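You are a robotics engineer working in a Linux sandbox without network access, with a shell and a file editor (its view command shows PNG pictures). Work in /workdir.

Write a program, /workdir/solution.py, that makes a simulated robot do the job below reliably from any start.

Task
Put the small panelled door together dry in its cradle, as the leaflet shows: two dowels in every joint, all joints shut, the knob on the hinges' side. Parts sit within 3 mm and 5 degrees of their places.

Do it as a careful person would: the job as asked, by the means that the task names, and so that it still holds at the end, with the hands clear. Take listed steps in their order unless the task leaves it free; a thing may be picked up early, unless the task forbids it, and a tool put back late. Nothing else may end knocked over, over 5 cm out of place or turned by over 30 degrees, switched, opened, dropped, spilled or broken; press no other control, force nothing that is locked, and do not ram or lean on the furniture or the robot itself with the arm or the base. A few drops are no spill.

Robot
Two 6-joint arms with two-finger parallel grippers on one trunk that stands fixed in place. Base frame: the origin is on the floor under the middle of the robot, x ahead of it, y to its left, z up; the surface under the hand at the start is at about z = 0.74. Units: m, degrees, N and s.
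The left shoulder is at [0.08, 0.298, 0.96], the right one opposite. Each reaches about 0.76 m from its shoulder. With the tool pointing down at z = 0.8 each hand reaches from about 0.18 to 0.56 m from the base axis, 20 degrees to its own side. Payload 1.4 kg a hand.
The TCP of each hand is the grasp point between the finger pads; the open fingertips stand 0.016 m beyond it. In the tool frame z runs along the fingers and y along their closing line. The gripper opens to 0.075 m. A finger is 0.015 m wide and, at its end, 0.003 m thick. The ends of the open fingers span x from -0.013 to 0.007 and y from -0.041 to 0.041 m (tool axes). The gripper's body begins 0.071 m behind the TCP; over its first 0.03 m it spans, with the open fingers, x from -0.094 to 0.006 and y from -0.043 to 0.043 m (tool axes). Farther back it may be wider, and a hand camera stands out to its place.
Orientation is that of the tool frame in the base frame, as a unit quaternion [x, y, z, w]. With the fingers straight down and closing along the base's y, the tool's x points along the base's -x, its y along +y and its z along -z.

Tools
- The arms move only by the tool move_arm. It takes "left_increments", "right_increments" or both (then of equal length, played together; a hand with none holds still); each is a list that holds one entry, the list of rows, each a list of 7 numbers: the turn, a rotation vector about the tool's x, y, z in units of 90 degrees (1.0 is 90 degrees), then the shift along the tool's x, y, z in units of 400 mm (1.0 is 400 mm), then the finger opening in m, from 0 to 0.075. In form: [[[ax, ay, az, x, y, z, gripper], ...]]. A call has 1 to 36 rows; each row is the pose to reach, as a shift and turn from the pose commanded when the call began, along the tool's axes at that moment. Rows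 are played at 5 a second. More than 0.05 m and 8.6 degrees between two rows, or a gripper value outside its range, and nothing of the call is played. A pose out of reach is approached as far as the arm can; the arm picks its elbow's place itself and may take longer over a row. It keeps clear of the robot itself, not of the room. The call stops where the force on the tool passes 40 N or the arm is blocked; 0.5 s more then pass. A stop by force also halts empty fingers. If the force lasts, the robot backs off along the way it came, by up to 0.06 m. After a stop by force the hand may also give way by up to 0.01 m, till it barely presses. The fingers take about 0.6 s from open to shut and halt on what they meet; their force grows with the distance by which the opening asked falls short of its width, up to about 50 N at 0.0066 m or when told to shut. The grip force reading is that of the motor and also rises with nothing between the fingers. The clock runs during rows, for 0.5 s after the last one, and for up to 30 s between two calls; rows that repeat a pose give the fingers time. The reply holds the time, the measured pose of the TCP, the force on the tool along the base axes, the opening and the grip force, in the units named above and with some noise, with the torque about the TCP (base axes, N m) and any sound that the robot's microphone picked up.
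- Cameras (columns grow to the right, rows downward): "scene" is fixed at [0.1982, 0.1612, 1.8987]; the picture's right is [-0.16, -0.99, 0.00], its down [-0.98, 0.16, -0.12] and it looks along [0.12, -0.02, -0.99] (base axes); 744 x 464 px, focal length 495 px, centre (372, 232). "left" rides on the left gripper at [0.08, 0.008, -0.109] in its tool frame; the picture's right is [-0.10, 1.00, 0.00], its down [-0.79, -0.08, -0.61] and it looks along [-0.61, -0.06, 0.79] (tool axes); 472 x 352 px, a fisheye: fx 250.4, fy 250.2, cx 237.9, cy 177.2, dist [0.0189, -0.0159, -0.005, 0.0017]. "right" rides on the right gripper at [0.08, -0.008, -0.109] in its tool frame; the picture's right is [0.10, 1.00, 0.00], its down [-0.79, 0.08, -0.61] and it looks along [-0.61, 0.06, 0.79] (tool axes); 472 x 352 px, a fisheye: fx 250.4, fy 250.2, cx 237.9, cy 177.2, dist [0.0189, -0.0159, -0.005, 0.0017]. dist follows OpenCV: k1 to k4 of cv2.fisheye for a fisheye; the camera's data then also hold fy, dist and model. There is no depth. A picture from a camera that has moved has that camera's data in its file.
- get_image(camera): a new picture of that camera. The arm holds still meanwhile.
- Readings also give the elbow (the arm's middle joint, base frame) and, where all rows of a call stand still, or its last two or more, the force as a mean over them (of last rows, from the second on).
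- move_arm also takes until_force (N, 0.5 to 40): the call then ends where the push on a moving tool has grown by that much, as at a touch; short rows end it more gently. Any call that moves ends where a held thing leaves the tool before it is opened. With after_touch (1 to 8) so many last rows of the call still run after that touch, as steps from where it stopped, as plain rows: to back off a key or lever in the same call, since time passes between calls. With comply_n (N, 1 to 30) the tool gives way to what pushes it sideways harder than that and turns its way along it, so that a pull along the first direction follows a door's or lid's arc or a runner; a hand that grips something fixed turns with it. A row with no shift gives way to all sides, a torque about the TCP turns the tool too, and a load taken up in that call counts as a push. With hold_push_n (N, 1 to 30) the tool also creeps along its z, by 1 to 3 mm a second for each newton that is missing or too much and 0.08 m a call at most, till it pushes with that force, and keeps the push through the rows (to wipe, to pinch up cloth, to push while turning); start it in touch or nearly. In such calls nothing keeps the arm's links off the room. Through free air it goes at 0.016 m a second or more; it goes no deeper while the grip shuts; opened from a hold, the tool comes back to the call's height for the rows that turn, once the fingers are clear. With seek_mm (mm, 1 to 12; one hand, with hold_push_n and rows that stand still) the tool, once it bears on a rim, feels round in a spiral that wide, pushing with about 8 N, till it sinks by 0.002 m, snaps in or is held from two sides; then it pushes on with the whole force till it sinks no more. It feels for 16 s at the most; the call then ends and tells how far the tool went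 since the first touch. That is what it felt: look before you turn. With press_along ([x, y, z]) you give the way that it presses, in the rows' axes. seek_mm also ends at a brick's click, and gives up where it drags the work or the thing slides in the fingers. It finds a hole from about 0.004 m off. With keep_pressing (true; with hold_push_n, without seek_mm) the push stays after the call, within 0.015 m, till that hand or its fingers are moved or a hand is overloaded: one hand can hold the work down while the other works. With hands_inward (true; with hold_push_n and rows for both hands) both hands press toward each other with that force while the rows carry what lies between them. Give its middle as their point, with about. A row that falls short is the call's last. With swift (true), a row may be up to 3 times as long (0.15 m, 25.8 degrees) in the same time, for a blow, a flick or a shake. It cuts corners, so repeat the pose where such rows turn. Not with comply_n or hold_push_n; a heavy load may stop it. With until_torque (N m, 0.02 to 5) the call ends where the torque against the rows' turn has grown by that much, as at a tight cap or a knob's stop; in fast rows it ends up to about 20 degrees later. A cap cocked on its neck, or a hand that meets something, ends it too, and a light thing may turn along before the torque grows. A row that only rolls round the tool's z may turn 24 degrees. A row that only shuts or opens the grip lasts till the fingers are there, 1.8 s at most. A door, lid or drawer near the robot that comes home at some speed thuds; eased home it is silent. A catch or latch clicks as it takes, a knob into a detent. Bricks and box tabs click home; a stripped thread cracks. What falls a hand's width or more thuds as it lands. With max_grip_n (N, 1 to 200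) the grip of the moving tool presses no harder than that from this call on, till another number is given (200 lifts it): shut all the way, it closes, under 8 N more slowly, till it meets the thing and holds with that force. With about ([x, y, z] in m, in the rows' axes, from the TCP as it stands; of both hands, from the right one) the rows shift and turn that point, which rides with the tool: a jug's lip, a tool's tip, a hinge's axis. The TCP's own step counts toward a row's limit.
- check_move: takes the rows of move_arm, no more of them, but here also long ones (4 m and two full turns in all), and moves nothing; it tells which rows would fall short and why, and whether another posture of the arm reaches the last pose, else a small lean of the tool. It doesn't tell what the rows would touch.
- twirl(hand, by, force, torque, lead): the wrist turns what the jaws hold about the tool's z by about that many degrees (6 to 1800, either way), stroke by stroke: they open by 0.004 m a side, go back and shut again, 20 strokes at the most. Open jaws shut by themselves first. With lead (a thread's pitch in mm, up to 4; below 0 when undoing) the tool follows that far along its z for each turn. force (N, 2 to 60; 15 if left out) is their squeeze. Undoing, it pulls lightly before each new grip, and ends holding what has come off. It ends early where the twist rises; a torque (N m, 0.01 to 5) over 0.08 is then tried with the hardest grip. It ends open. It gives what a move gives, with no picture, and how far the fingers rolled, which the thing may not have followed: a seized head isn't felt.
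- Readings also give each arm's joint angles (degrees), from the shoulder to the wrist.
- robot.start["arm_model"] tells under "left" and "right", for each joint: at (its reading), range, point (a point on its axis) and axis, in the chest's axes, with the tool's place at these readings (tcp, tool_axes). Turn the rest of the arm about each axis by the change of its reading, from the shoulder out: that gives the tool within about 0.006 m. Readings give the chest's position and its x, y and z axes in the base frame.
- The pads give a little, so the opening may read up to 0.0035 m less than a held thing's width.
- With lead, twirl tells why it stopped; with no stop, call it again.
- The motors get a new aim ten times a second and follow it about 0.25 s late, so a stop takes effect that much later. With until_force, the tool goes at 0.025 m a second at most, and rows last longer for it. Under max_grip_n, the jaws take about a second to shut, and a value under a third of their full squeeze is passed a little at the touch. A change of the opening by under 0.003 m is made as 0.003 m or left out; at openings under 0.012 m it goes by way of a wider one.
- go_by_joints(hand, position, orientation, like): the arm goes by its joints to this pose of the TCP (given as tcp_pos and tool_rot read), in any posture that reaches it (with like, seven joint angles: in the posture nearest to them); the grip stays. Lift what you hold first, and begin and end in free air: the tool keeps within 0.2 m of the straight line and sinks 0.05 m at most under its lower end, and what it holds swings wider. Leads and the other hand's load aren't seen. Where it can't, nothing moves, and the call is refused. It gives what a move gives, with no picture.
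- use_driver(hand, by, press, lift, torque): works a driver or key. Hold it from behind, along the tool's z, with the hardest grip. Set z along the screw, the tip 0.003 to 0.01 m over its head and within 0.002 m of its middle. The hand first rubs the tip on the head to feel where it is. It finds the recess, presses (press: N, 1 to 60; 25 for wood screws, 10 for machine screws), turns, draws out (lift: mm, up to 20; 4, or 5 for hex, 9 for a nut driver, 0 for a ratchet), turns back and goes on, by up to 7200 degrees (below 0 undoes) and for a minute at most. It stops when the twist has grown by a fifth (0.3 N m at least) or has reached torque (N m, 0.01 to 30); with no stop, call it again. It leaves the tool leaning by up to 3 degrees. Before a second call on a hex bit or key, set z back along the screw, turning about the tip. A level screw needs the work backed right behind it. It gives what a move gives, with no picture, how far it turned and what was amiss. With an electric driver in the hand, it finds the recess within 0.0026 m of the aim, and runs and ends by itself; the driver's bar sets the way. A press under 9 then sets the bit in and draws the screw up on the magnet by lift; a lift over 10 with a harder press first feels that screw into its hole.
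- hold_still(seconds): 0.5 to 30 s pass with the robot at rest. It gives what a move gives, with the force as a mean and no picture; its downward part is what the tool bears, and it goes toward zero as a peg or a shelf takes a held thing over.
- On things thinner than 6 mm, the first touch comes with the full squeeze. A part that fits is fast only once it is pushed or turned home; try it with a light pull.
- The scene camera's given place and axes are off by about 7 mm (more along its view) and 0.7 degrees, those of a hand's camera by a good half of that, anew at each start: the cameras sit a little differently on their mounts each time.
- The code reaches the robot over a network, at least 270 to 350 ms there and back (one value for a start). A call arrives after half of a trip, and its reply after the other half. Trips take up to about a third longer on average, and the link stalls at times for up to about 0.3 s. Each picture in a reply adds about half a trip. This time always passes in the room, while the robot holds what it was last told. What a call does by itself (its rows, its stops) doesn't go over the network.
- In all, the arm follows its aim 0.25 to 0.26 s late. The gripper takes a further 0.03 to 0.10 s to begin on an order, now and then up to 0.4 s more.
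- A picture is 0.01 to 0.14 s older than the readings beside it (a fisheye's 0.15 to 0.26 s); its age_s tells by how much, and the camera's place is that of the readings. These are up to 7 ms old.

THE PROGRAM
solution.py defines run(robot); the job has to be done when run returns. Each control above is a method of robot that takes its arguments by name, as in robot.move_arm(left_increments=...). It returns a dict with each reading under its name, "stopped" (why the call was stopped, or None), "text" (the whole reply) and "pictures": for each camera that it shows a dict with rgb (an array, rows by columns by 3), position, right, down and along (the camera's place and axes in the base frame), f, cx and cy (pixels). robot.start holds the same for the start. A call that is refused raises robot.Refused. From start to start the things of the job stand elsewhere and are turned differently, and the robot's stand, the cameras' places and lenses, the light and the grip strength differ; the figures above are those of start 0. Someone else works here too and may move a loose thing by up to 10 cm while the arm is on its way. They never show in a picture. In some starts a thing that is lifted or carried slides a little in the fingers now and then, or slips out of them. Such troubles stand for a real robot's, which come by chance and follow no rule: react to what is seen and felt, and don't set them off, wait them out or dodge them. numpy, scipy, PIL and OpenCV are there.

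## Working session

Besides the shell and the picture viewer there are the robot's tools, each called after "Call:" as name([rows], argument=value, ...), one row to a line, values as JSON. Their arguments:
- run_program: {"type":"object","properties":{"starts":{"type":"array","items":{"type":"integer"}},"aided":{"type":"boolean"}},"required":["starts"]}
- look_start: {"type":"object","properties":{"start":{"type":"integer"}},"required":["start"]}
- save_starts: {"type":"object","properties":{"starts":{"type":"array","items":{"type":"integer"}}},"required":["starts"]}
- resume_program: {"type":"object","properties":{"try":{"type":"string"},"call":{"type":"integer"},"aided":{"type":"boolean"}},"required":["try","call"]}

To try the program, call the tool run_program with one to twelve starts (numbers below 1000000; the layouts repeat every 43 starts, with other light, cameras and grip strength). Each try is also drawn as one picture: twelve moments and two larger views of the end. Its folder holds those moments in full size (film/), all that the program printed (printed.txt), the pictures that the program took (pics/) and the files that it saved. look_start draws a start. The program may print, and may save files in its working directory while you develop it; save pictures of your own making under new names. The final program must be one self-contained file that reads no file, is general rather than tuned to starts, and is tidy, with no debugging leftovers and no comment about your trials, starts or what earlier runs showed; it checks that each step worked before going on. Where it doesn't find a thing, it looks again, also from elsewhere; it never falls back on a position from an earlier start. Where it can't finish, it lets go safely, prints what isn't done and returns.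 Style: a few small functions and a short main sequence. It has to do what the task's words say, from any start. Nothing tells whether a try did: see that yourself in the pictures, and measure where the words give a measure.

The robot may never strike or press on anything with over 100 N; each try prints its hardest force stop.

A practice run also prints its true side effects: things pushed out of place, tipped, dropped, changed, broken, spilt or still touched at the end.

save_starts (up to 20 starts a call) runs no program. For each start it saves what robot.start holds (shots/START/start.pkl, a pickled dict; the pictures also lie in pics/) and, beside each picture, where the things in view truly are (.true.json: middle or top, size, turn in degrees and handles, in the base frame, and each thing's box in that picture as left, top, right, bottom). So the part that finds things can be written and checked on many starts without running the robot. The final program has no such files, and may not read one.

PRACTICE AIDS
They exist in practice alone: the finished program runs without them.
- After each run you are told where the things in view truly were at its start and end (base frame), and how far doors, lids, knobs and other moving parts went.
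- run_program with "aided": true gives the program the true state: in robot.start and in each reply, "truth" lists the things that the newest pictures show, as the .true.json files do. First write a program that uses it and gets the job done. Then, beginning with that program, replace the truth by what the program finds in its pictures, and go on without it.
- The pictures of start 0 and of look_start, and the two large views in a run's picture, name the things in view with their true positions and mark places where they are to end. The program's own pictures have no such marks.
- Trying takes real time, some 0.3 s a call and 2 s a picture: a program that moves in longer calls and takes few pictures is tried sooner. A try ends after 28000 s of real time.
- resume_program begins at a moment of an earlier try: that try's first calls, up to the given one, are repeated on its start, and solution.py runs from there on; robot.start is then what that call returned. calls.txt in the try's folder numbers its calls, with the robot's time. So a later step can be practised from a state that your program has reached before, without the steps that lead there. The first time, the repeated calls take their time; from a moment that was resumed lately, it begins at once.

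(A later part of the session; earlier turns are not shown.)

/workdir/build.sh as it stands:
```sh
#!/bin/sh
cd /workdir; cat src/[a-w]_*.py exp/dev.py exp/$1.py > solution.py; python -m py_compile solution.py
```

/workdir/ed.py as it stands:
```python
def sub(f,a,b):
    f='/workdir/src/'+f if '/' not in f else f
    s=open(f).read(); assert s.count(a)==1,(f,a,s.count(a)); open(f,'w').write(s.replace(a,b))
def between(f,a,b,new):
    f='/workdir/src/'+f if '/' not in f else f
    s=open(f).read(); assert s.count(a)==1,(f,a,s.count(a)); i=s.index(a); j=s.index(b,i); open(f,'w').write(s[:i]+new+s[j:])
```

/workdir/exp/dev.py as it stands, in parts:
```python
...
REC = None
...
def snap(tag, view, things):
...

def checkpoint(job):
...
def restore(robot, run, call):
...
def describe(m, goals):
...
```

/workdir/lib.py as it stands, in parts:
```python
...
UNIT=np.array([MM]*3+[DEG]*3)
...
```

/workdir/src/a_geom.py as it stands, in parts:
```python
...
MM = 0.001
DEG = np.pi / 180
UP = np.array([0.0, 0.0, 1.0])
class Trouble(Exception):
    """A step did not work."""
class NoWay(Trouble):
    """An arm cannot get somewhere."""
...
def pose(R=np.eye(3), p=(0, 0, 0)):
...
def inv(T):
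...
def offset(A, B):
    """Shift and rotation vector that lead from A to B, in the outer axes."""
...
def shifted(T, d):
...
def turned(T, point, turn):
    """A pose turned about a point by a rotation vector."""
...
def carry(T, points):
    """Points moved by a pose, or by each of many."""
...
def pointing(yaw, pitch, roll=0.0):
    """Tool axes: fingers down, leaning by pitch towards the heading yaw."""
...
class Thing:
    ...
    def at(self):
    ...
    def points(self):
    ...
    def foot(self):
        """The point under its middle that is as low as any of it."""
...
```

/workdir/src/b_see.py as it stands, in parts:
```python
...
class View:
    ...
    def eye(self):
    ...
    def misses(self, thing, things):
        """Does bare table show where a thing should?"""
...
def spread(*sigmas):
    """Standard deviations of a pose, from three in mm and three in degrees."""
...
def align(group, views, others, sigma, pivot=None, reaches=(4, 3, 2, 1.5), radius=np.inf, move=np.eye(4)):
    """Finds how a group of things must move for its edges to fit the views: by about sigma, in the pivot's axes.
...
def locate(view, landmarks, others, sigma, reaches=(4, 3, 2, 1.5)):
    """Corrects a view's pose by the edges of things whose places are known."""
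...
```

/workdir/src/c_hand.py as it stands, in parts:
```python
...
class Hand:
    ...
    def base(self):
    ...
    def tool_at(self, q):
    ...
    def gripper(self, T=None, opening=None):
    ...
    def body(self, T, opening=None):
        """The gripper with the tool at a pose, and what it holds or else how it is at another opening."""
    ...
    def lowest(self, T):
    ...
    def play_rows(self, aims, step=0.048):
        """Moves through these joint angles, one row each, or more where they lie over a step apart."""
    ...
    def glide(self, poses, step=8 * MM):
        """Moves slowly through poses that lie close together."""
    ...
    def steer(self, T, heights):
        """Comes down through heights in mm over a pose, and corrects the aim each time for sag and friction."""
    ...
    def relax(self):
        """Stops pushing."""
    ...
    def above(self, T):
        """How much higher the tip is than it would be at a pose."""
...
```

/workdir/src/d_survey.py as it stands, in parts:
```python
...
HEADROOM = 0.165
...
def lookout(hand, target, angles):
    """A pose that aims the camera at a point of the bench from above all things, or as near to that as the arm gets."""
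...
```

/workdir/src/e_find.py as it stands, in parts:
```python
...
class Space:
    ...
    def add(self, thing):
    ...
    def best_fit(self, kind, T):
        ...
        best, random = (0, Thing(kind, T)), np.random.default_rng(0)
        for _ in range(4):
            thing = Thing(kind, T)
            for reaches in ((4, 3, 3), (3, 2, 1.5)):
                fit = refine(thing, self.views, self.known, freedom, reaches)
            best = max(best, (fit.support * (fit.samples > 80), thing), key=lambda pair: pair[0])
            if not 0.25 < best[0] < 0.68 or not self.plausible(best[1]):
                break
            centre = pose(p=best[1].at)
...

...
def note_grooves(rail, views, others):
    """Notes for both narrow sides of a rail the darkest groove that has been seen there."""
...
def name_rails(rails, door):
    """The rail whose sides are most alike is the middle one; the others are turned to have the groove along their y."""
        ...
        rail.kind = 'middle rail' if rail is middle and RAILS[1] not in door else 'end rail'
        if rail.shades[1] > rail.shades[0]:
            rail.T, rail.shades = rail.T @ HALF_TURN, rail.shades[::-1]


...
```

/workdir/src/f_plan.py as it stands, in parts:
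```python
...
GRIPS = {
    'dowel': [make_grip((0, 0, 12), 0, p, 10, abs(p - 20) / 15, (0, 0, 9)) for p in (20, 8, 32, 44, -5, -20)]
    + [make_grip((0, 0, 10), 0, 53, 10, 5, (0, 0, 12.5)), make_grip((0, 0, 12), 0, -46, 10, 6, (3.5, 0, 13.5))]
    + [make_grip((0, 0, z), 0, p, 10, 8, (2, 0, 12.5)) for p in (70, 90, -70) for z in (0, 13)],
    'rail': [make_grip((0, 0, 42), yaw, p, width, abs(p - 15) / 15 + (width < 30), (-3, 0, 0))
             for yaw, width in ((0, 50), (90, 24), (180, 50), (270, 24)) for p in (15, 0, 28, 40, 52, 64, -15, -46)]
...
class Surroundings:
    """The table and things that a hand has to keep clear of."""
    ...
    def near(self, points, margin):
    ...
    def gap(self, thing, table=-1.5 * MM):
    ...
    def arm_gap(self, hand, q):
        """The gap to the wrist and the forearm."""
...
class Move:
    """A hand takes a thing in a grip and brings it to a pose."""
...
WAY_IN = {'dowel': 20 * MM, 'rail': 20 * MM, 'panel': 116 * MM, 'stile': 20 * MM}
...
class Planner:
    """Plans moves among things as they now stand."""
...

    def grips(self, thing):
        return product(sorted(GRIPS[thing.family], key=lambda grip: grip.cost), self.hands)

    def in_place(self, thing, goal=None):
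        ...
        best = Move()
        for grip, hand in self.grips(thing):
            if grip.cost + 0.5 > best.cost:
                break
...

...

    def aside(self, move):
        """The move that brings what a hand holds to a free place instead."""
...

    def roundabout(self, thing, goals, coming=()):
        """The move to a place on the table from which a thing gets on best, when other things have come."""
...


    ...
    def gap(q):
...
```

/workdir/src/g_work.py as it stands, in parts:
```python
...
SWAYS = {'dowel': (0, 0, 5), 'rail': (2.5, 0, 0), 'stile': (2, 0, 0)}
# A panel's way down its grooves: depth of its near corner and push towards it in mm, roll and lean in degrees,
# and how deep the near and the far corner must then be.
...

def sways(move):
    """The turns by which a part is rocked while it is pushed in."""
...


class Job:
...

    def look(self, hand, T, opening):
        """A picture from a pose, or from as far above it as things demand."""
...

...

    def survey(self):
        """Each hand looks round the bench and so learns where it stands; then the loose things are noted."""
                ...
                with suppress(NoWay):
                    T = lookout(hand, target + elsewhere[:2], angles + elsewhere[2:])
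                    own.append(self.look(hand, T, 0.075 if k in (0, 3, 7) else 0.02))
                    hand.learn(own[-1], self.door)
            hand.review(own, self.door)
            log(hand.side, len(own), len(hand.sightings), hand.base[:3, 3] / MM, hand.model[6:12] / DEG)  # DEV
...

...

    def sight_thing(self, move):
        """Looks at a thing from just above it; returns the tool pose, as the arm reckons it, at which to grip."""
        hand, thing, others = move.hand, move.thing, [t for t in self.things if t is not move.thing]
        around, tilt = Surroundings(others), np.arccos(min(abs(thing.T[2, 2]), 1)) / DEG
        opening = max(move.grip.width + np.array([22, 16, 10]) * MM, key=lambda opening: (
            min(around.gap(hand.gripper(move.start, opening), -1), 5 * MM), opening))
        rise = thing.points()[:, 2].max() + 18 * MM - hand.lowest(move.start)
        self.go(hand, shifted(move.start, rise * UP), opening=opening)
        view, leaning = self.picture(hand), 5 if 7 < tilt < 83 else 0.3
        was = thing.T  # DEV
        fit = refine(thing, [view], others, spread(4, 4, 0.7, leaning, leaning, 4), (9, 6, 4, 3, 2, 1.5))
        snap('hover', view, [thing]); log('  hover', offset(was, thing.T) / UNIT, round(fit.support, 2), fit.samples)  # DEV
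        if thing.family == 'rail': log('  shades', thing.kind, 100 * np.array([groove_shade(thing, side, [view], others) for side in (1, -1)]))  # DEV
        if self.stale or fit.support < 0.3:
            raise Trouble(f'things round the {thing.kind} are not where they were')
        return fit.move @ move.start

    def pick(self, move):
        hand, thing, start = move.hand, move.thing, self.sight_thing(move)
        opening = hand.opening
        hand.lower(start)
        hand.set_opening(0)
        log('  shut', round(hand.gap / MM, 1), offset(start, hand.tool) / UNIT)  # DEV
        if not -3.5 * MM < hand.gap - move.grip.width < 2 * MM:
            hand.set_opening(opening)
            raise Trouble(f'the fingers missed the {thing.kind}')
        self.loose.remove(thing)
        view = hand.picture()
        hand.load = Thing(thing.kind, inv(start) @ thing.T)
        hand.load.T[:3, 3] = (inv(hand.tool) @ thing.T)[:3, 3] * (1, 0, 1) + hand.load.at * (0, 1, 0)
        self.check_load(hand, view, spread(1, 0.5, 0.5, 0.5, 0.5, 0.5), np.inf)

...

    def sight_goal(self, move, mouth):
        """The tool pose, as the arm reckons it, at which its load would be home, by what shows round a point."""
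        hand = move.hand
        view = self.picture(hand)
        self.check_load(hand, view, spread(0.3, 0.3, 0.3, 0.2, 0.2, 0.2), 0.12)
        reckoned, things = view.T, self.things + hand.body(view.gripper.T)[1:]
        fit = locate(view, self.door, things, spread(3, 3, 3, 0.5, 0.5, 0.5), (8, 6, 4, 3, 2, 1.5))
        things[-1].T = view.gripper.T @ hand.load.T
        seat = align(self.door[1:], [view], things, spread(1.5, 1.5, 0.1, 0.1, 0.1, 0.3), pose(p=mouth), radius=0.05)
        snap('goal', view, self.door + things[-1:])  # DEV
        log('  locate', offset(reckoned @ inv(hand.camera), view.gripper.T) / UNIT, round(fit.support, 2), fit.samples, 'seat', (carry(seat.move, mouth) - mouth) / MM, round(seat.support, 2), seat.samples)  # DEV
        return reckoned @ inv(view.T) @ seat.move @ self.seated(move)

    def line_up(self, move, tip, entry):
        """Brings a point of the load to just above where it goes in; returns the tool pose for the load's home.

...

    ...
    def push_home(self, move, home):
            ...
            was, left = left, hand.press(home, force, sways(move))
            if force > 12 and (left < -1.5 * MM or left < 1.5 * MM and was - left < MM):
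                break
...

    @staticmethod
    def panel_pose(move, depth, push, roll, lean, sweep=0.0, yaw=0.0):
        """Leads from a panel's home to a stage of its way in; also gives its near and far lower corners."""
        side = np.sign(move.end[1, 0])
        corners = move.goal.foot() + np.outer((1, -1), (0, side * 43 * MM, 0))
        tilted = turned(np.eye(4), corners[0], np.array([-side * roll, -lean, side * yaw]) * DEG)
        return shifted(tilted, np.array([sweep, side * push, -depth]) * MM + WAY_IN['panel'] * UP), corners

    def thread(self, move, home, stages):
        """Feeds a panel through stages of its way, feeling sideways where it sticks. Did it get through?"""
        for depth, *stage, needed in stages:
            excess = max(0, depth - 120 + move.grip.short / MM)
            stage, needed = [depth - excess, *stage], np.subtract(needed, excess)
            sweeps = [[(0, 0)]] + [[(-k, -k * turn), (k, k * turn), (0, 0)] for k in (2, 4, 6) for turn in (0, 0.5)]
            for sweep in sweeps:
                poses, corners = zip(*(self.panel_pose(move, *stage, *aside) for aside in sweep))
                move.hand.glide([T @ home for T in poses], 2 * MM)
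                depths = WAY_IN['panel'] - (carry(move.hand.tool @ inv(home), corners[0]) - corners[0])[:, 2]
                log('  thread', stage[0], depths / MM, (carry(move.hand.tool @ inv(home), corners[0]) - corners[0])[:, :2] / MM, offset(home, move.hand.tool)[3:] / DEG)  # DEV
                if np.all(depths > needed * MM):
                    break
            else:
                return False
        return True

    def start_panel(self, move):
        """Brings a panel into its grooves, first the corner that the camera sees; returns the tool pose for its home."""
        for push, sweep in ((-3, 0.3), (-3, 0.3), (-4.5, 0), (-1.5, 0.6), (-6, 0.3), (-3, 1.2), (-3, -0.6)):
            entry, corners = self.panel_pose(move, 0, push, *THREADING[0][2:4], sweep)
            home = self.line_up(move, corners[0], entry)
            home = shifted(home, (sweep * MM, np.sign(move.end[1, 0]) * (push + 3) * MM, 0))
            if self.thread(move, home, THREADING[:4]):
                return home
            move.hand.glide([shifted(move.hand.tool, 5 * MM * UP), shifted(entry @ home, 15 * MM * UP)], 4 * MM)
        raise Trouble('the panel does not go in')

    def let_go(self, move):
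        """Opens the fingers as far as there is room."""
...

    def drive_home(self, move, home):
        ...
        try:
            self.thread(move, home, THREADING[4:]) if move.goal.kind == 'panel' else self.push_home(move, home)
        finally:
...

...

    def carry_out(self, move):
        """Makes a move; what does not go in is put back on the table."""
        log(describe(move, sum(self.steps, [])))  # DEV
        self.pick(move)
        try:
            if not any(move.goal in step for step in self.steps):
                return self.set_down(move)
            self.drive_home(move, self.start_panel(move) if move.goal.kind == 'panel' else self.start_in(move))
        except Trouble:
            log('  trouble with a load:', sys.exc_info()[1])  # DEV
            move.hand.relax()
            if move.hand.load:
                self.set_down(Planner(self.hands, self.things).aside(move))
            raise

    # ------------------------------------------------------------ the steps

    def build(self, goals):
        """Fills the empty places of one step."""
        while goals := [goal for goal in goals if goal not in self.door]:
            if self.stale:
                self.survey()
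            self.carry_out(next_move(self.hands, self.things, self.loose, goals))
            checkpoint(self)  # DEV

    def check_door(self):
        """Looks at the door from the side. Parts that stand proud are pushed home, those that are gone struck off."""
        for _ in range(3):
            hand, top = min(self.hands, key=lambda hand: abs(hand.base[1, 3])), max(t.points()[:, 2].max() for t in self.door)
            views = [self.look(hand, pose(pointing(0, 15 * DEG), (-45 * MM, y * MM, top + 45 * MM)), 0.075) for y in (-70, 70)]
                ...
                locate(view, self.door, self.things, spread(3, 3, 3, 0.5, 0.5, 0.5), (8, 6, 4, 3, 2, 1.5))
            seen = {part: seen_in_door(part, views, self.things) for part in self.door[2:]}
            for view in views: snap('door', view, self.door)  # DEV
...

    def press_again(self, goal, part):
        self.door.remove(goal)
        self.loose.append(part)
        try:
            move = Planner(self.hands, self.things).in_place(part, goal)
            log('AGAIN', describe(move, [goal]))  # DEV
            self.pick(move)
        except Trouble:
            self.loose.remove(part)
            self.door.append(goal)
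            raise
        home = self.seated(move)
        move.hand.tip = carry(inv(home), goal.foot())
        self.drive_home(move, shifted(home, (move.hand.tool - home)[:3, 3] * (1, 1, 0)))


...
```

```bash
cd /workdir && cp -r src old/src_c8a && python - <<'E'
from ed import *
g='g_work.py'
between(g,"# A panel's way down its grooves","def sways","""# Where else a panel is tried when it does not go in: x and y in mm, and a turn in degrees.
PANEL_DOUBTS = [(0, 0, 0), (0, 0, 0), (-1.3, 0, 0), (1.3, 0, 0), (0, -1.5, 0), (0, 1.5, 0), (0, 0, 1), (0, 0, -1)]


""")
between(g,"    def look(self, hand, T, opening):","    def survey(self):",'''    def watch_from(self, hand, T, opening):
        """Brings a hand to rest at a pose, or as far above it as things demand."""
        around = Surroundings(self.things)
        while min(around.gap(hand.gripper(hand.tool_at(q := hand.near(T)), opening)), around.arm_gap(hand, q)) < 20 * MM:
            T = shifted(T, 15 * MM * UP)
        self.go(hand, T, HEADROOM, opening)
        hand.play_rows([hand.aim])

    def scene(self, view, hand):
        """All things, with what the hand holds."""
        return self.things + hand.body(view.gripper.T)[1:] * bool(hand.load)

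    def picture(self, hand):
        """A picture from where a hand is; it is noted if two in a row show that a loose thing has gone."""
        for _ in range(2):
            view = hand.picture()
            if self.stale or not any(view.misses(thing, self.scene(view, hand)) for thing in self.loose):
                return view
            log('  GONE', REC.count, [(t.kind, t.at / MM) for t in self.loose if view.misses(t, self.scene(view, hand))]); snap('gone', view, self.loose)  # DEV
            hand.play_rows([hand.aim])
        self.stale = True
        return view

    def door_picture(self, hand):
        """A picture that is placed by the door's edges, and what leads from true poses to those the arm reckons."""
        for needed in (0.55, 0.55, 0.35):
            view = self.picture(hand)
            reckoned = view.T
            fit = locate(view, self.door, self.scene(view, hand), spread(3, 3, 3, 0.5, 0.5, 0.5), (8, 6, 4, 3, 2, 1.5))
            log('  locate', offset(reckoned @ inv(hand.camera), view.gripper.T) / UNIT, round(fit.support, 2), fit.samples)  # DEV
            if fit.support > needed:
                return view, reckoned @ inv(view.T)
            snap('lost', view, self.door)  # DEV
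            hand.play_rows([hand.aim])
        raise Trouble('the door does not show as it should')

''')
sub(g,"""                    T = lookout(hand, target + elsewhere[:2], angles + elsewhere[2:])
                    own.append(self.look(hand, T, 0.075 if k in (0, 3, 7) else 0.02))
""","""                    T = lookout(hand, target + elsewhere[:2], angles + elsewhere[2:])
                    self.watch_from(hand, T, 0.075 if k in (0, 3, 7) else 0.02)
                    own.append(hand.picture())
""")
between(g,"    def sight_thing(self, move):","    def pick(self, move):",'''    def sight_thing(self, move):
        """Looks at a thing from just above it; returns the tool pose, as the arm reckons it, at which to grip."""
        hand, thing, others = move.hand, move.thing, [t for t in self.things if t is not move.thing]
        around, leaning = Surroundings(others), 5 if 0.12 < abs(thing.T[2, 2]) < 0.992 else 0.3
        opening = max(move.grip.width + np.array([22, 16, 10]) * MM, key=lambda opening: (
            min(around.gap(hand.gripper(move.start, opening), -1), 5 * MM), opening))
        rise = thing.points()[:, 2].max() + 18 * MM - hand.lowest(move.start)
        self.go(hand, shifted(move.start, rise * UP), opening=opening)
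        for needed in (0.6, 0.25):
            view = self.picture(hand)
            fit = align([thing], [view], others, spread(4, 4, 0.7, leaning, leaning, 4), pose(p=thing.at), (9, 6, 4, 3, 2, 1.5))
            snap('hover', view, [Thing(thing.kind, fit.move @ thing.T)]); log('  hover', offset(thing.T, fit.move @ thing.T) / UNIT, round(fit.support, 2), fit.samples)  # DEV
            if not self.stale and (fit.support > needed or fit.samples < 15):
                thing.T = fit.move @ thing.T
                self.check_grooves(thing, view)
                return fit.move @ move.start
            hand.play_rows([hand.aim])
        raise Trouble(f'things round the {thing.kind} are not where they were')

    def check_grooves(self, thing, view):
        """Makes sure from close by that a rail is the one it was taken for, and is turned as it seemed."""
        if thing.family == 'rail' and thing.at[2] < 0.08:
            kind, T = thing.kind, thing.T
            note_grooves(thing, [view], self.things)
            name_rails([t for t in self.loose if t.family == 'rail'], self.door)
            log('  shades', thing.kind, thing.shades * 100)  # DEV
            if thing.kind != kind or kind == 'end rail' and thing.T is not T:
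                raise Trouble('the grooves of a rail are not where they seemed')
            thing.T = T

''')
between(g,"    def sight_goal(self, move, mouth):","    def line_up",'''    def sight_goal(self, move, mouth):
        """The tool pose, as the arm reckons it, at which its load would be home, by what shows round a point."""
        hand = move.hand
        view, reckoning = self.door_picture(hand)
        self.check_load(hand, view, spread(0.3, 0.3, 0.3, 0.2, 0.2, 0.2), 0.12)
        sigma = spread(1.5, 1.5, 0.1, 0.1, 0.1, 0.3)
        seat = align(self.door[1:], [view], self.scene(view, hand), sigma, pose(p=mouth), radius=0.05)
        snap('goal', view, self.door + self.scene(view, hand)[-1:])  # DEV
        log('  seat', (carry(seat.move, mouth) - mouth) / MM, round(seat.support, 2), seat.samples)  # DEV
        return reckoning @ seat.move @ self.seated(move)

''')
sub(g,"if force > 12 and (left < -1.5 * MM or left < 1.5 * MM and was - left < MM):","if force > 12 and left < 1.5 * MM and was - left < MM:")
between(g,"    @staticmethod\n    def panel_pose","    def let_go",'''    @staticmethod
    def panel_pose(move, depth, doubt=(0, 0, 0)):
        """Leads from a panel's home to where the lower corner that the camera sees is so many mm in; gives that corner.

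        The panel goes in rolled and leaning, this corner first, and is righted farther down.
        """
        side, askew = np.sign(move.end[1, 0]), np.interp(depth, (14, 30), (1, 0))
        corner = move.goal.foot() + (0, side * 43 * MM, 0)
        x, y, yaw = askew * np.add(doubt, (-0.7, np.interp(depth, (2, 7), (-2.2, 0.3)), 0))
        tilted = turned(np.eye(4), corner, np.array([-4.5 * side * askew, -3 * askew, side * yaw]) * DEG)
        return shifted(tilted, np.array([x, side * y, -depth]) * MM + WAY_IN['panel'] * UP), corner

    def feed_panel(self, move, home, depths, doubt=(0, 0, 0)):
        """Feeds a panel down its grooves through depths in mm, as far as the grip allows. Did it keep up?"""
        for depth in sorted({min(depth, 121 - move.grip.short / MM) for depth in depths}):
            stage = self.panel_pose(move, depth, doubt)[0] @ home
            move.hand.steer(stage, [0])
            log('  feed', depth, (carry(move.hand.tool, move.hand.tip) - carry(stage, move.hand.tip)) / MM, offset(stage, move.hand.tool)[3:] / DEG)  # DEV
            if move.hand.above(stage) > (5 + depth / 20) * MM:
                return False
        return True

    def start_panel(self, move):
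        """Brings a panel well into its grooves; returns the tool pose for its home."""
        for doubt in PANEL_DOUBTS:
            entry, corner = self.panel_pose(move, 0, doubt)
            home = self.line_up(move, corner, entry)
            if self.feed_panel(move, home, (*range(0, 15, 2), 21, 30, 45, 65, 85, 102), doubt):
                return home
            depths = np.arange(WAY_IN['panel'] - move.hand.above(home), -25 * MM, -8 * MM) / MM
            move.hand.glide([self.panel_pose(move, depth, doubt)[0] @ home for depth in depths], 4 * MM)
        raise Trouble('the panel does not go in')

''')
sub(g,"self.thread(move, home, THREADING[4:]) if","self.feed_panel(move, home, (109, 115, 121)) if")
between(g,"    def carry_out(self, move):","    def check_door",'''    def carry_out(self, move):
        """Makes a move; what does not get there is put back."""
        log(describe(move, sum(self.steps, [])))  # DEV
        try:
            self.pick(move)
            if not any(move.goal in step for step in self.steps):
                return self.set_down(move)
            self.drive_home(move, self.start_panel(move) if move.goal.kind == 'panel' else self.start_in(move))
        except Trouble:
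            log('  trouble in a move:', sys.exc_info()[1])  # DEV
            move.hand.relax()
            if move.hand.load:
                self.set_down(replace(move, goal=move.thing, end=move.start))
            raise

    # ------------------------------------------------------------ the steps

    def build(self, goals):
        """Fills the empty places of one step."""
        for _ in range(2 * len(goals) + 8):
            if self.stale:
                self.survey()
            self.carry_out(next_move(self.hands, self.things, self.loose, goals))
            checkpoint(self)  # DEV
            if not (goals := [goal for goal in goals if goal not in self.door]):
                return
        raise Trouble(f'no {goals[0].family} gets to its place')

''')
between(g,"        for _ in range(3):\n            hand, top","            seen = {part",'''        for _ in range(4):
            hand, views = min(self.hands, key=lambda hand: abs(hand.base[1, 3])), []
            top = max(part.points()[:, 2].max() for part in self.door)
            for y in (-70 * MM, 70 * MM):
                self.watch_from(hand, pose(pointing(0, 15 * DEG), (-45 * MM, y, top + 45 * MM)), 0.075)
                views.append(self.door_picture(hand)[0])
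''')
between(g,"    def press_again(self, goal, part):","            log('AGAIN'",'''    def press_again(self, goal, part):
        """Takes hold of a part that stands proud, a slanting stile near its high end, and pushes it home."""
        grips, high = GRIPS[part.family], np.clip(5 * part.T[2, 1], -0.1, 0.1)
        if part.family == 'stile' and abs(high) > 0.05:
            grips = [replace(grip, T=shifted(grip.T, (0, high - grip.T[1, 3], 0))) for grip in grips]
        self.door.remove(goal)
        self.loose.append(part)
        try:
            move = Planner(self.hands, self.things).in_place(part, grips, goal)
            if move.hand is None:
                raise NoWay(f'no hand gets at the {part.kind}')
''')
sub(g,"""        move.hand.tip = carry(inv(home), goal.foot())
        self.drive_home(move, shifted(home, (move.hand.tool - home)[:3, 3] * (1, 1, 0)))""","""        move.hand.tip = carry(inv(home), goal.foot() + (0, high * (part.family == 'stile'), 0))
        self.drive_home(move, shifted(home, (move.hand.tool - home)[:3, 3] * (1, 1, 0)))""")
f='f_plan.py'
between(f,"    def grips(self, thing):","            if grip.cost + 0.5",'''    def holds(self, grips):
        return product(sorted(grips, key=lambda grip: grip.cost), self.hands)

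    def in_place(self, thing, grips=None, goal=None):
        """The handiest way to take hold of a thing where it is."""
        best = Move()
        for grip, hand in self.holds(grips or GRIPS[thing.family]):
''')
sub(f,"for grip, hand in self.grips(thing):","for grip, hand in self.holds(GRIPS[thing.family]):")
between(f,"    def aside(self, move):","    def roundabout","")
E
cat > exp/r.py <<'E'

@guarded
def run(robot):
    job = restore(robot, RUN, CALL); job.stale = False
    work(job, 1)
    job.park()
    log('END', [[g.kind for g in s] for s in job.missing()]); print('missing', sum(map(len, job.missing())), 'surveys', job.surveys)
RUN, CALL = '036_start18', 613
E
./build.sh r; cat t11.py; grep -n "look(" src/*.py t*.py | head
```

```text
# dry run of the planner and the routes on the true layouts
from t9 import *
import lib
def log(*a): pass
lib.log=log
def dry(st):
    bench=pose(p=(*B[st][:2,3],.74)); H=hands_for(st,bench); T=things_for(st,bench); t0=time.time()
    ks=[k for k in T if k.kind=='knob stile'][0]
    if (ks.T[0,0]>0)==(st in (3,5,11,12,14,30,37,39)): ks.T=ks.T@HALF_TURN
    ks.T[:3,3]+=ks.T[:3,0]*0.011
    for k in T:
        if k.kind=='dowel': square_up(k)
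    job=Job.__new__(Job); job.hands=H; job.door=list(CRADLE); job.loose=[k for k in T if k.kind!='hinge stile']; job.busy=None
    job.steps=[LOWER_DOWELS,RAILS,PANELS,UPPER_DOWELS,[in_door('knob stile',0,177.5)]]
    for h in H:
        h.q=h.aim=h.parked()
        def travel(w,step=0,h=h):
            if len(w): h.q=h.aim=w[-1]
        h.travel=travel
    out=[]
    for goals in job.steps:
        o=[]
        for n in range(14):
            goals=[g for g in goals if g not in job.door]
            if not goals: break
            if not any(t.kind==g.kind for t in job.loose for g in goals): job.door+=goals; break
            try:
                m=next_move(H,job.things,job.loose,goals); h=m.hand; tag='%s%s%.0f'%('' if m.goal in goals else '~'+m.thing.kind[0],h.side[0].upper(),m.cost)
                o.append(tag)
                if m.thing.kind in('panel','knob stile'): o[-1]+='(%s)'%desc(m)[6:].replace(' ','')
                h.gap=h.opening=0.03
                job.go(h,shifted(m.start,(m.thing.points()[:,2].max()+.018-h.lowest(m.start))*UP),opening=m.grip.width+.016)
                h.q=h.near(m.start); h.gap=m.grip.width; h.opening=0; job.loose.remove(m.thing); h.load=Thing(m.thing.kind,inv(m.start)@m.thing.T)
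                home=job.seated(m); h.tip=carry(inv(home),m.goal.foot())
                job.go(h,shifted(home,(WAY_IN[m.goal.family]+.025)*UP))
                h.q=h.near(home); h.load=None; h.tip=np.zeros(3); h.gap=h.opening=m.grip.width+.008
                (job.door if m.goal in goals else job.loose).append(m.goal)
            except Trouble as e:
                o.append('!!'+str(e)+str([(t.at/MM).round().tolist() for t in job.loose if t.family==goals[0].family])+str([g.at[1] for g in goals])); job.door+=goals
                for h in H: h.load=None; h.tip=np.zeros(3); h.q=h.parked()
        out.append(' '.join(o))
    print('%2d %.2f %5.2f'%(st,*bench[:2,3]),' | '.join(out),'%.0fs'%(time.time()-t0),flush=True)
for st in map(int,sys.argv[1:]): dry(st)
t10.py:13:            try: J.look(h,*l)
```

```bash
cd /workdir && python - <<'E'
from ed import *
g='g_work.py'
sub(g,"if thing.family == 'rail' and thing.at[2] < 0.08:","if any(thing.shades):")
sub(g,"""            if thing.kind != kind or kind == 'end rail' and thing.T is not T:
                raise Trouble('the grooves of a rail are not where they seemed')
            thing.T = T
""","""            if thing.kind != kind or thing.T is not T:
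                raise Trouble('the grooves of a rail are not where they seemed')
""")
sub('e_find.py',"        if rail.shades[1] > rail.shades[0]:","        if rail.kind == 'end rail' and rail.shades[1] > rail.shades[0]:")
E
./build.sh r
```

```text
(no output)
```

Call:
resume_program(try="036_start18", call=613, aided=true)

```text
start 18: the program ran to its end; ended at 1969 s after 334 calls; force stops 1, the hardest at 64 N; side effects: none; picture: runs/039_start18/film.png
truly, at the start (base frame, m): knob stile middle [0.28, -0.121, 0.762], turned -87.0 degrees; end rail middle [0.334, 0.194, 0.795], turned -150.0 degrees; twin-grooved rail middle [0.548, 0.543, 0.795], turned -101.0 degrees; end rail middle [0.341, 0.523, 0.795], turned 24.0 degrees; plywood door panel middle [0.375, 0.42, 0.806], turned -90.0 degrees; plywood door panel middle [0.375, 0.3, 0.806], turned -90.0 degrees; fluted dowel middle [0.434, -0.235, 0.76], turned -132.0 degrees; fluted dowel middle [0.409, -0.009, 0.76], turned -56.0 degrees; fluted dowel middle [0.441, -0.281, 0.76], turned 37.0 degrees; fluted dowel middle [0.681, 0.027, 0.76], turned -115.0 degrees; fluted dowel middle [0.555, -0.009, 0.745], turned 89.0 degrees; fluted dowel middle [0.388, -0.331, 0.76], turned -21.0 degrees; fluted dowel middle [0.557, -0.343, 0.76], turned 26.0 degrees; fluted dowel middle [0.343, -0.048, 0.76], turned -133.0 degrees; fluted dowel middle [0.335, 0.091, 0.76], turned -171.0 degrees; fluted dowel middle [0.59, -0.434, 0.76], turned 108.0 degrees
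truly, at the end (base frame, m): knob stile middle [0.28, -0.121, 0.762], turned -87.0 degrees; end rail middle [0.494, 0.196, 0.84], turned -89.0 degrees; twin-grooved rail middle [0.495, 0.07, 0.84], turned -90.0 degrees; end rail middle [0.495, -0.055, 0.84], turned 90.0 degrees; plywood door panel middle [0.495, 0.133, 0.839], turned 90.0 degrees; plywood door panel middle [0.495, 0.008, 0.839], turned 90.0 degrees; fluted dowel middle [0.495, -0.066, 0.894], turned -106.0 degrees; fluted dowel middle [0.495, -0.044, 0.894], turned 119.0 degrees; fluted dowel middle [0.442, 0.219, 0.76], turned -113.0 degrees; fluted dowel middle [0.495, 0.081, 0.894], turned 90.0 degrees; fluted dowel middle [0.557, -0.343, 0.76], turned 26.0 degrees; fluted dowel middle [0.495, 0.059, 0.894], turned 89.0 degrees; slotted block middle [0.393, 0.365, 0.754], turned -81.0 degrees; wide top board middle [0.317, -0.827, 0.764], turned -90.0 degrees
Trouble: no dowel is within reach.
Trouble: the left arm was stopped: stopped in row 1 (left hand): the force on the tool passed its limit at 64 N (the readings are from after the stop); the commanded pose is now the measured one.
missing 3 surveys 3
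```

```bash
cd /workdir; ./L 039_start18 | grep -v -e '^  press' -e '^  seat' -e '^  locate' -e '^  load' | cut -c1-220 | head -120
```

```text
  truth new 617 knob stile [ 280. -121.  762.] -87.0 0
  truth new 617 end rail [495. 195. 840.] -90.0 0
  truth new 617 middle rail [494.  70. 840.] -89.0 0
  truth new 617 end rail [494. -55. 840.] 90.0 0
  truth new 617 panel [375. 420. 806.] -90.0 0
  truth new 617 panel [495.   7. 839.] 90.0 0
  truth new 617 dowel [ 434. -235.  760.] -132.0 0
  truth new 617 dowel [ 441. -281.  760.] 37.0 0
  truth new 617 dowel [681.  27. 760.] -115.0 0
  truth new 617 dowel [ 369. -163.  745.] -180.0 90
  truth new 617 dowel [ 557. -343.  760.] 26.0 26
  truth new 617 dowel [ 481. -375.  760.] 47.0 0
  truth new 617 hinge stile [495.  70. 762.] -90.0 0
  truth new 617 rack [ 589. -243.  751.] -80.0 0
  truth new 617 stand [375. 360. 754.] -90.0 0
  truth new 617 leaflet [ 773. -270.  873.] -89.0 0
  seen end rail [125. 100.] -0.1 [ 0.2  0.4 -0.1 -0.1  0.  -0.2] 0.78 515
  seen middle rail [  0. 100.] -0.3 [-0.2 -0.2  0.  -0.1  0.1  0.3] 0.76 416
  seen end rail [-125.  100.] -0.7 [ 0.1 -0.  -0.4 -0.1  0.1  0.2] 0.75 362
  seen panel [-62.5  99. ] -1.1 [-0.1 -0.   0.5  0.1 -0.  -0.3] 0.54 210
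MOVE @620 left panel [-120.3  349.4   66.4] yaw 90 pitch 32 -> [ 0.  62.5 99. ] yaw -90 pitch 32 cost 7.1
  hover [ 0.8 -0.2 -0.6 -0.1  0.  -0.2] 0.57 161
  hover [ 0.9 -0.1 -0.5 -0.2  0.  -0.2] 0.59 160
  shut 4.2 [ 0.5 -0.3  0.7  0.2 -0.1  0. ]
  feed 0 [0.9 0.5 0.1] [-0.1 -0.2  0.3]
  feed 2 [ 0.1  0.6 -0.5] [-0.1 -0.1  0.2]
  feed 4 [ 0.3 -0.2  0.2] [-0.1 -0.3 -0.2]
  feed 6 [-0.2 -0.8  2.7] [ 0.  -0.2 -0.3]
  feed 8 [ 0.7 -1.4  4.3] [ 0.  -0.3 -0.2]
  feed 10 [ 0.1 -1.2 -0.8] [-0.  0.  0.]
  feed 12 [ 0.3 -1.2  0.8] [-0.  0.  0.]
  feed 14 [ 0.2 -1.   0.5] [-0.1 -0.1  0. ]
  feed 21 [-0.1 -0.9  3.7] [-1.3 -0.5  0.3]
  feed 30 [-0.   0.8 -1.2] [-0.4 -0.1 -0. ]
  feed 45 [ 0.2 -0.1  1.1] [-0.4 -0.1 -0. ]
  feed 65 [ 0.3 -0.2  0.5] [-0.  -0.  -0.1]
  feed 85 [ 0.3 -0.3  0.9] [-0.  -0.  -0.1]
  feed 102 [ 0.5 -0.5  1.1] [-0.1 -0.1 -0. ]
  feed 109 [ 0.5 -0.6  0. ] [-0.1 -0.1  0. ]
  feed 115 [ 0.7 -0.7  1.4] [-0.1 -0.2 -0.1]
  feed 121 [ 0.9 -0.8  5.3] [-0.1 -0.1 -0. ]
== checkpoint 667 t=1341 rss 151 cpu 4
  truth new 671 panel [495. 133. 839.] 90.0 0
  seen end rail [125. 100.] 0.2 [ 0.4  0.8 -0.3 -0.1 -0.  -0.5] 0.75 356
  seen middle rail [  0. 100.] -0.7 [-0.1 -0.1 -0.2 -0.1  0.  -0.2] 0.69 329
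  seen end rail [-125.  100.] -0.5 [ 0.1 -0.1 -0.4 -0.   0.   0.2] 0.75 367
  seen panel [-62.5  99. ] -1.4 [ 0.2  0.2 -0.1  0.1  0.  -0.1] 0.54 209
  seen panel [62.5 99. ] 2.1 [-0.5 -0.2  0.8  0.  -0.1 -0. ] 0.51 218
MOVE @674 right dowel [ -61.  -304.9   20.6] yaw 1 pitch 20 -> [   0. -136.  155.] yaw 30 pitch 20 cost 3.2
  hover [-1.7 -0.1  0.  -0.  -0.  -0. ] 0.85 48
  shut 8.6 [-1.5  0.3  0.7 -0.   0.4 -0.2]
== checkpoint 712 t=1428 rss 154 cpu 9
MOVE @712 right dowel [ -54.5 -350.8   20.1] yaw 4 pitch 20 -> [   0. -114.  155.] yaw 75 pitch 20 cost 3.6
  truth new 716 dowel [495. -66. 894.] -106.0 0
  hover [-1.4 -0.2  0.2  0.   0.1 -0. ] 0.81 48
  shut 8.4 [ 1.3  0.3  0.6  0.  -0.2 -0.2]
== checkpoint 748 t=1490 rss 163 cpu 11
MOVE @748 right dowel [-125.9 -231.8    4.6] yaw 90 pitch -37 -> [  0.  11. 155.] yaw 45 pitch 53 cost 12.7
  truth new 752 dowel [495. -44. 894.] 119.0 0
  hover [-0.1 -1.9 -0.2  0.  -0.   1. ] 0.6 48
  shut 8.6 [ 0.8  0.7  2.2 -0.3 -0.1  0.3]
   !! 780 time: 1542.9 left_tcp_pos: [0.1403, 0.4901, 1.0013] left_tool_rot: [-0.5, 0.866, 0.003, -0.001] left_wrist_force: [0.2, 0.4, 1.3] left_torque: [0.01, 0.0, -0.01
   !! 781 time: 1548.7 left_tcp_pos: [0.1403, 0.49, 1.0013] left_tool_rot: [-0.5, 0.866, 0.003, -0.001] left_wrist_force: [-0.4, 0.5, -0.9] left_torque: [0.01, 0.0, 0.0] 
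   !! 782 time: 1554.5 left_tcp_pos: [0.1403, 0.49, 1.0013] left_tool_rot: [-0.5, 0.866, 0.003, -0.001] left_wrist_force: [-0.1, 0.0, 0.7] left_torque: [-0.03, -0.03, -0.
   !! 783 time: 1560.6 left_tcp_pos: [0.1403, 0.49, 1.0013] left_tool_rot: [-0.5, 0.866, 0.003, -0.001] left_wrist_force: [-0.2, 0.1, 0.5] left_torque: [-0.02, -0.02, 0.0
   !! 784 time: 1563.4 left_tcp_pos: [0.1403, 0.49, 1.0013] left_tool_rot: [-0.5, 0.866, 0.003, -0.001] left_wrist_force: [-0.4, -0.2, 0.1] left_mean force: [0.1, -0.03, 
== checkpoint 786 t=1566 rss 164 cpu 14
MOVE @786 right dowel [ -14.4 -445.5   20.6] yaw -9 pitch 32 -> [  0. -11. 155.] yaw 45 pitch 32 cost 5.0
  truth new 790 dowel [495.  81. 894.] 90.0 1
  hover [-2.1 -0.7 -0.1 -0.1  0.   0. ] 0.86 48
  shut 8.6 [ 0.4  0.9  0.4 -0.  -0.3  0.3]
   !! 821 time: 1628.6 left_tcp_pos: [0.1403, 0.49, 1.0013] left_tool_rot: [-0.5, 0.866, 0.003, -0.001] left_wrist_force: [-0.5, 0.3, 0.4] left_torque: [-0.01, 0.01, 0.01
   !! 822 time: 1634.0 left_tcp_pos: [0.1403, 0.49, 1.0013] left_tool_rot: [-0.5, 0.866, 0.003, -0.001] left_wrist_force: [-0.3, 0.5, 0.8] left_torque: [0.01, 0.02, 0.0] 
   !! 823 time: 1639.7 left_tcp_pos: [0.1403, 0.49, 1.0013] left_tool_rot: [-0.5, 0.866, 0.003, -0.001] left_wrist_force: [0.3, -0.4, 0.5] left_torque: [0.0, 0.01, 0.01] 
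== checkpoint 826 t=1645 rss 167 cpu 17
TROUBLE no dowel is within reach @ 826
  truth new 833 dowel [495.  59. 894.] 90.0 0
left 11 33 [-449.5  227.8  217.9] [ 0.   0.3 -1.  -2.5  0.2 -2.6]
right 11 33 [-436.8 -368.7  220.5] [ 0.   0.9  0.8 -1.2 -0.3  2. ]
stock [('lea', 198, -343, 10), ('rac', 94, -313, 11), ('kno', -204, -190, 22), ('sta', -121, 290, 14), ('dow', 186, -43, 20), ('dow', 62, -414, 21, 25)] 6 dowels 2
== checkpoint 897 t=1833 rss 252 cpu 103
  seen end rail [125. 100.] 0.3 [ 0.   0.3  0.2 -0.  -0.1 -0.4] 0.78 372
  seen middle rail [  0. 100.] -0.5 [-0.5 -0.4  0.3 -0.1 -0.1  0.2] 0.67 330
  seen end rail [-125.  100.] -0.3 [ 0.1  0.1 -0.2 -0.  -0.1 -0.2] 0.76 337
  seen panel [-62.5  99. ] -0.4 [-0.5 -0.   0.7 -0.  -0.1 -0.1] 0.59 214
  seen panel [62.5 99. ] 0.6 [-0.4  1.   0.7  0.  -0.1 -0.2] 0.63 227
  seen dowel [-136.  155.] -0.9 [-0.1  0.1 -0.7 -0.  -0.   0. ] 0.97 35
  seen dowel [-114.  155.] -0.7 [ 0.   0.2 -0.7 -0.   0.   0. ] 0.69 52
  seen dowel [ 11. 155.] -1.2 [-0.1  0.1 -0.5 -0.  -0.  -0. ] 0.96 26
MOVE @904 left dowel [186.  -42.6  20.4] yaw -50 pitch 53 -> [  0. 136. 155.] yaw -15 pitch 53 cost 13.7
  hover [ 1.9  0.6  0.2  0.  -0.   0.1] 0.87 48
  shut 8.4 [-0.9 -0.  -2.2 -0.2 -0.4 -0.1]
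   !! 936 time: 1921.4 left_tcp_pos: [0.4973, 0.2132, 0.9077] left_tool_rot: [0.104, 0.889, -0.066, 0.441] left_wrist_force: [-0.9, -0.1, -0.9] left_torque: [-0.01, -0.06
   !! 937 time: 1927.6 left_tcp_pos: [0.4828, 0.2166, 0.9053] left_tool_rot: [0.1, 0.903, -0.065, 0.413] left_wrist_force: [-1.8, 0.7, 1.0] left_torque: [-0.04, -0.11, -0
   !! 938 time: 1933.4 left_tcp_pos: [0.4879, 0.216, 0.9074] left_tool_rot: [0.099, 0.896, -0.067, 0.427] left_wrist_force: [-1.6, 0.0, 1.2] left_torque: [-0.01, -0.12, 0
   !! 939 time: 1939.7 left_tcp_pos: [0.4867, 0.2165, 0.9087] left_tool_rot: [0.097, 0.896, -0.066, 0.429] left_wrist_force: [-3.1, 0.5, 1.1] left_torque: [-0.04, -0.04, 
   !! 940 time: 1943.4 left_tcp_pos: [0.4905, 0.2173, 0.9138] left_tool_rot: [0.089, 0.892, -0.051, 0.439] left_wrist_force: [-3.4, 0.0, 2.5] left_torque: [0.04, 0.18, 0.
   !! 941 time: 1947.3 left_tcp_pos: [0.4811, 0.2164, 0.9076] left_tool_rot: [0.086, 0.904, -0.052, 0.416] left_wrist_force: [-2.6, 0.0, 0.5] left_torque: [0.0, -0.05, 0.
   !! 945 time: 1961.9 left_tcp_pos: [0.4369, 0.2217, 0.7471] left_tool_rot: [0.097, 0.928, -0.068, 0.353] left_wrist_force: [-0.3, 0.1, 0.2] left_mean force: [-16.74, 1.
  trouble in a move: the left arm was stopped: stopped in row 1 (left hand): the force on the tool passed its limit at 64 N (the readings are from after the stop); the co
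TROUBLE the left arm was stopped: stopped in row 1 (left hand): the force on the tool passed its limit at 64 N (the readings are from after the stop); the commanded pose 
END [['dowel', 'dowel'], ['knob stile']]
```

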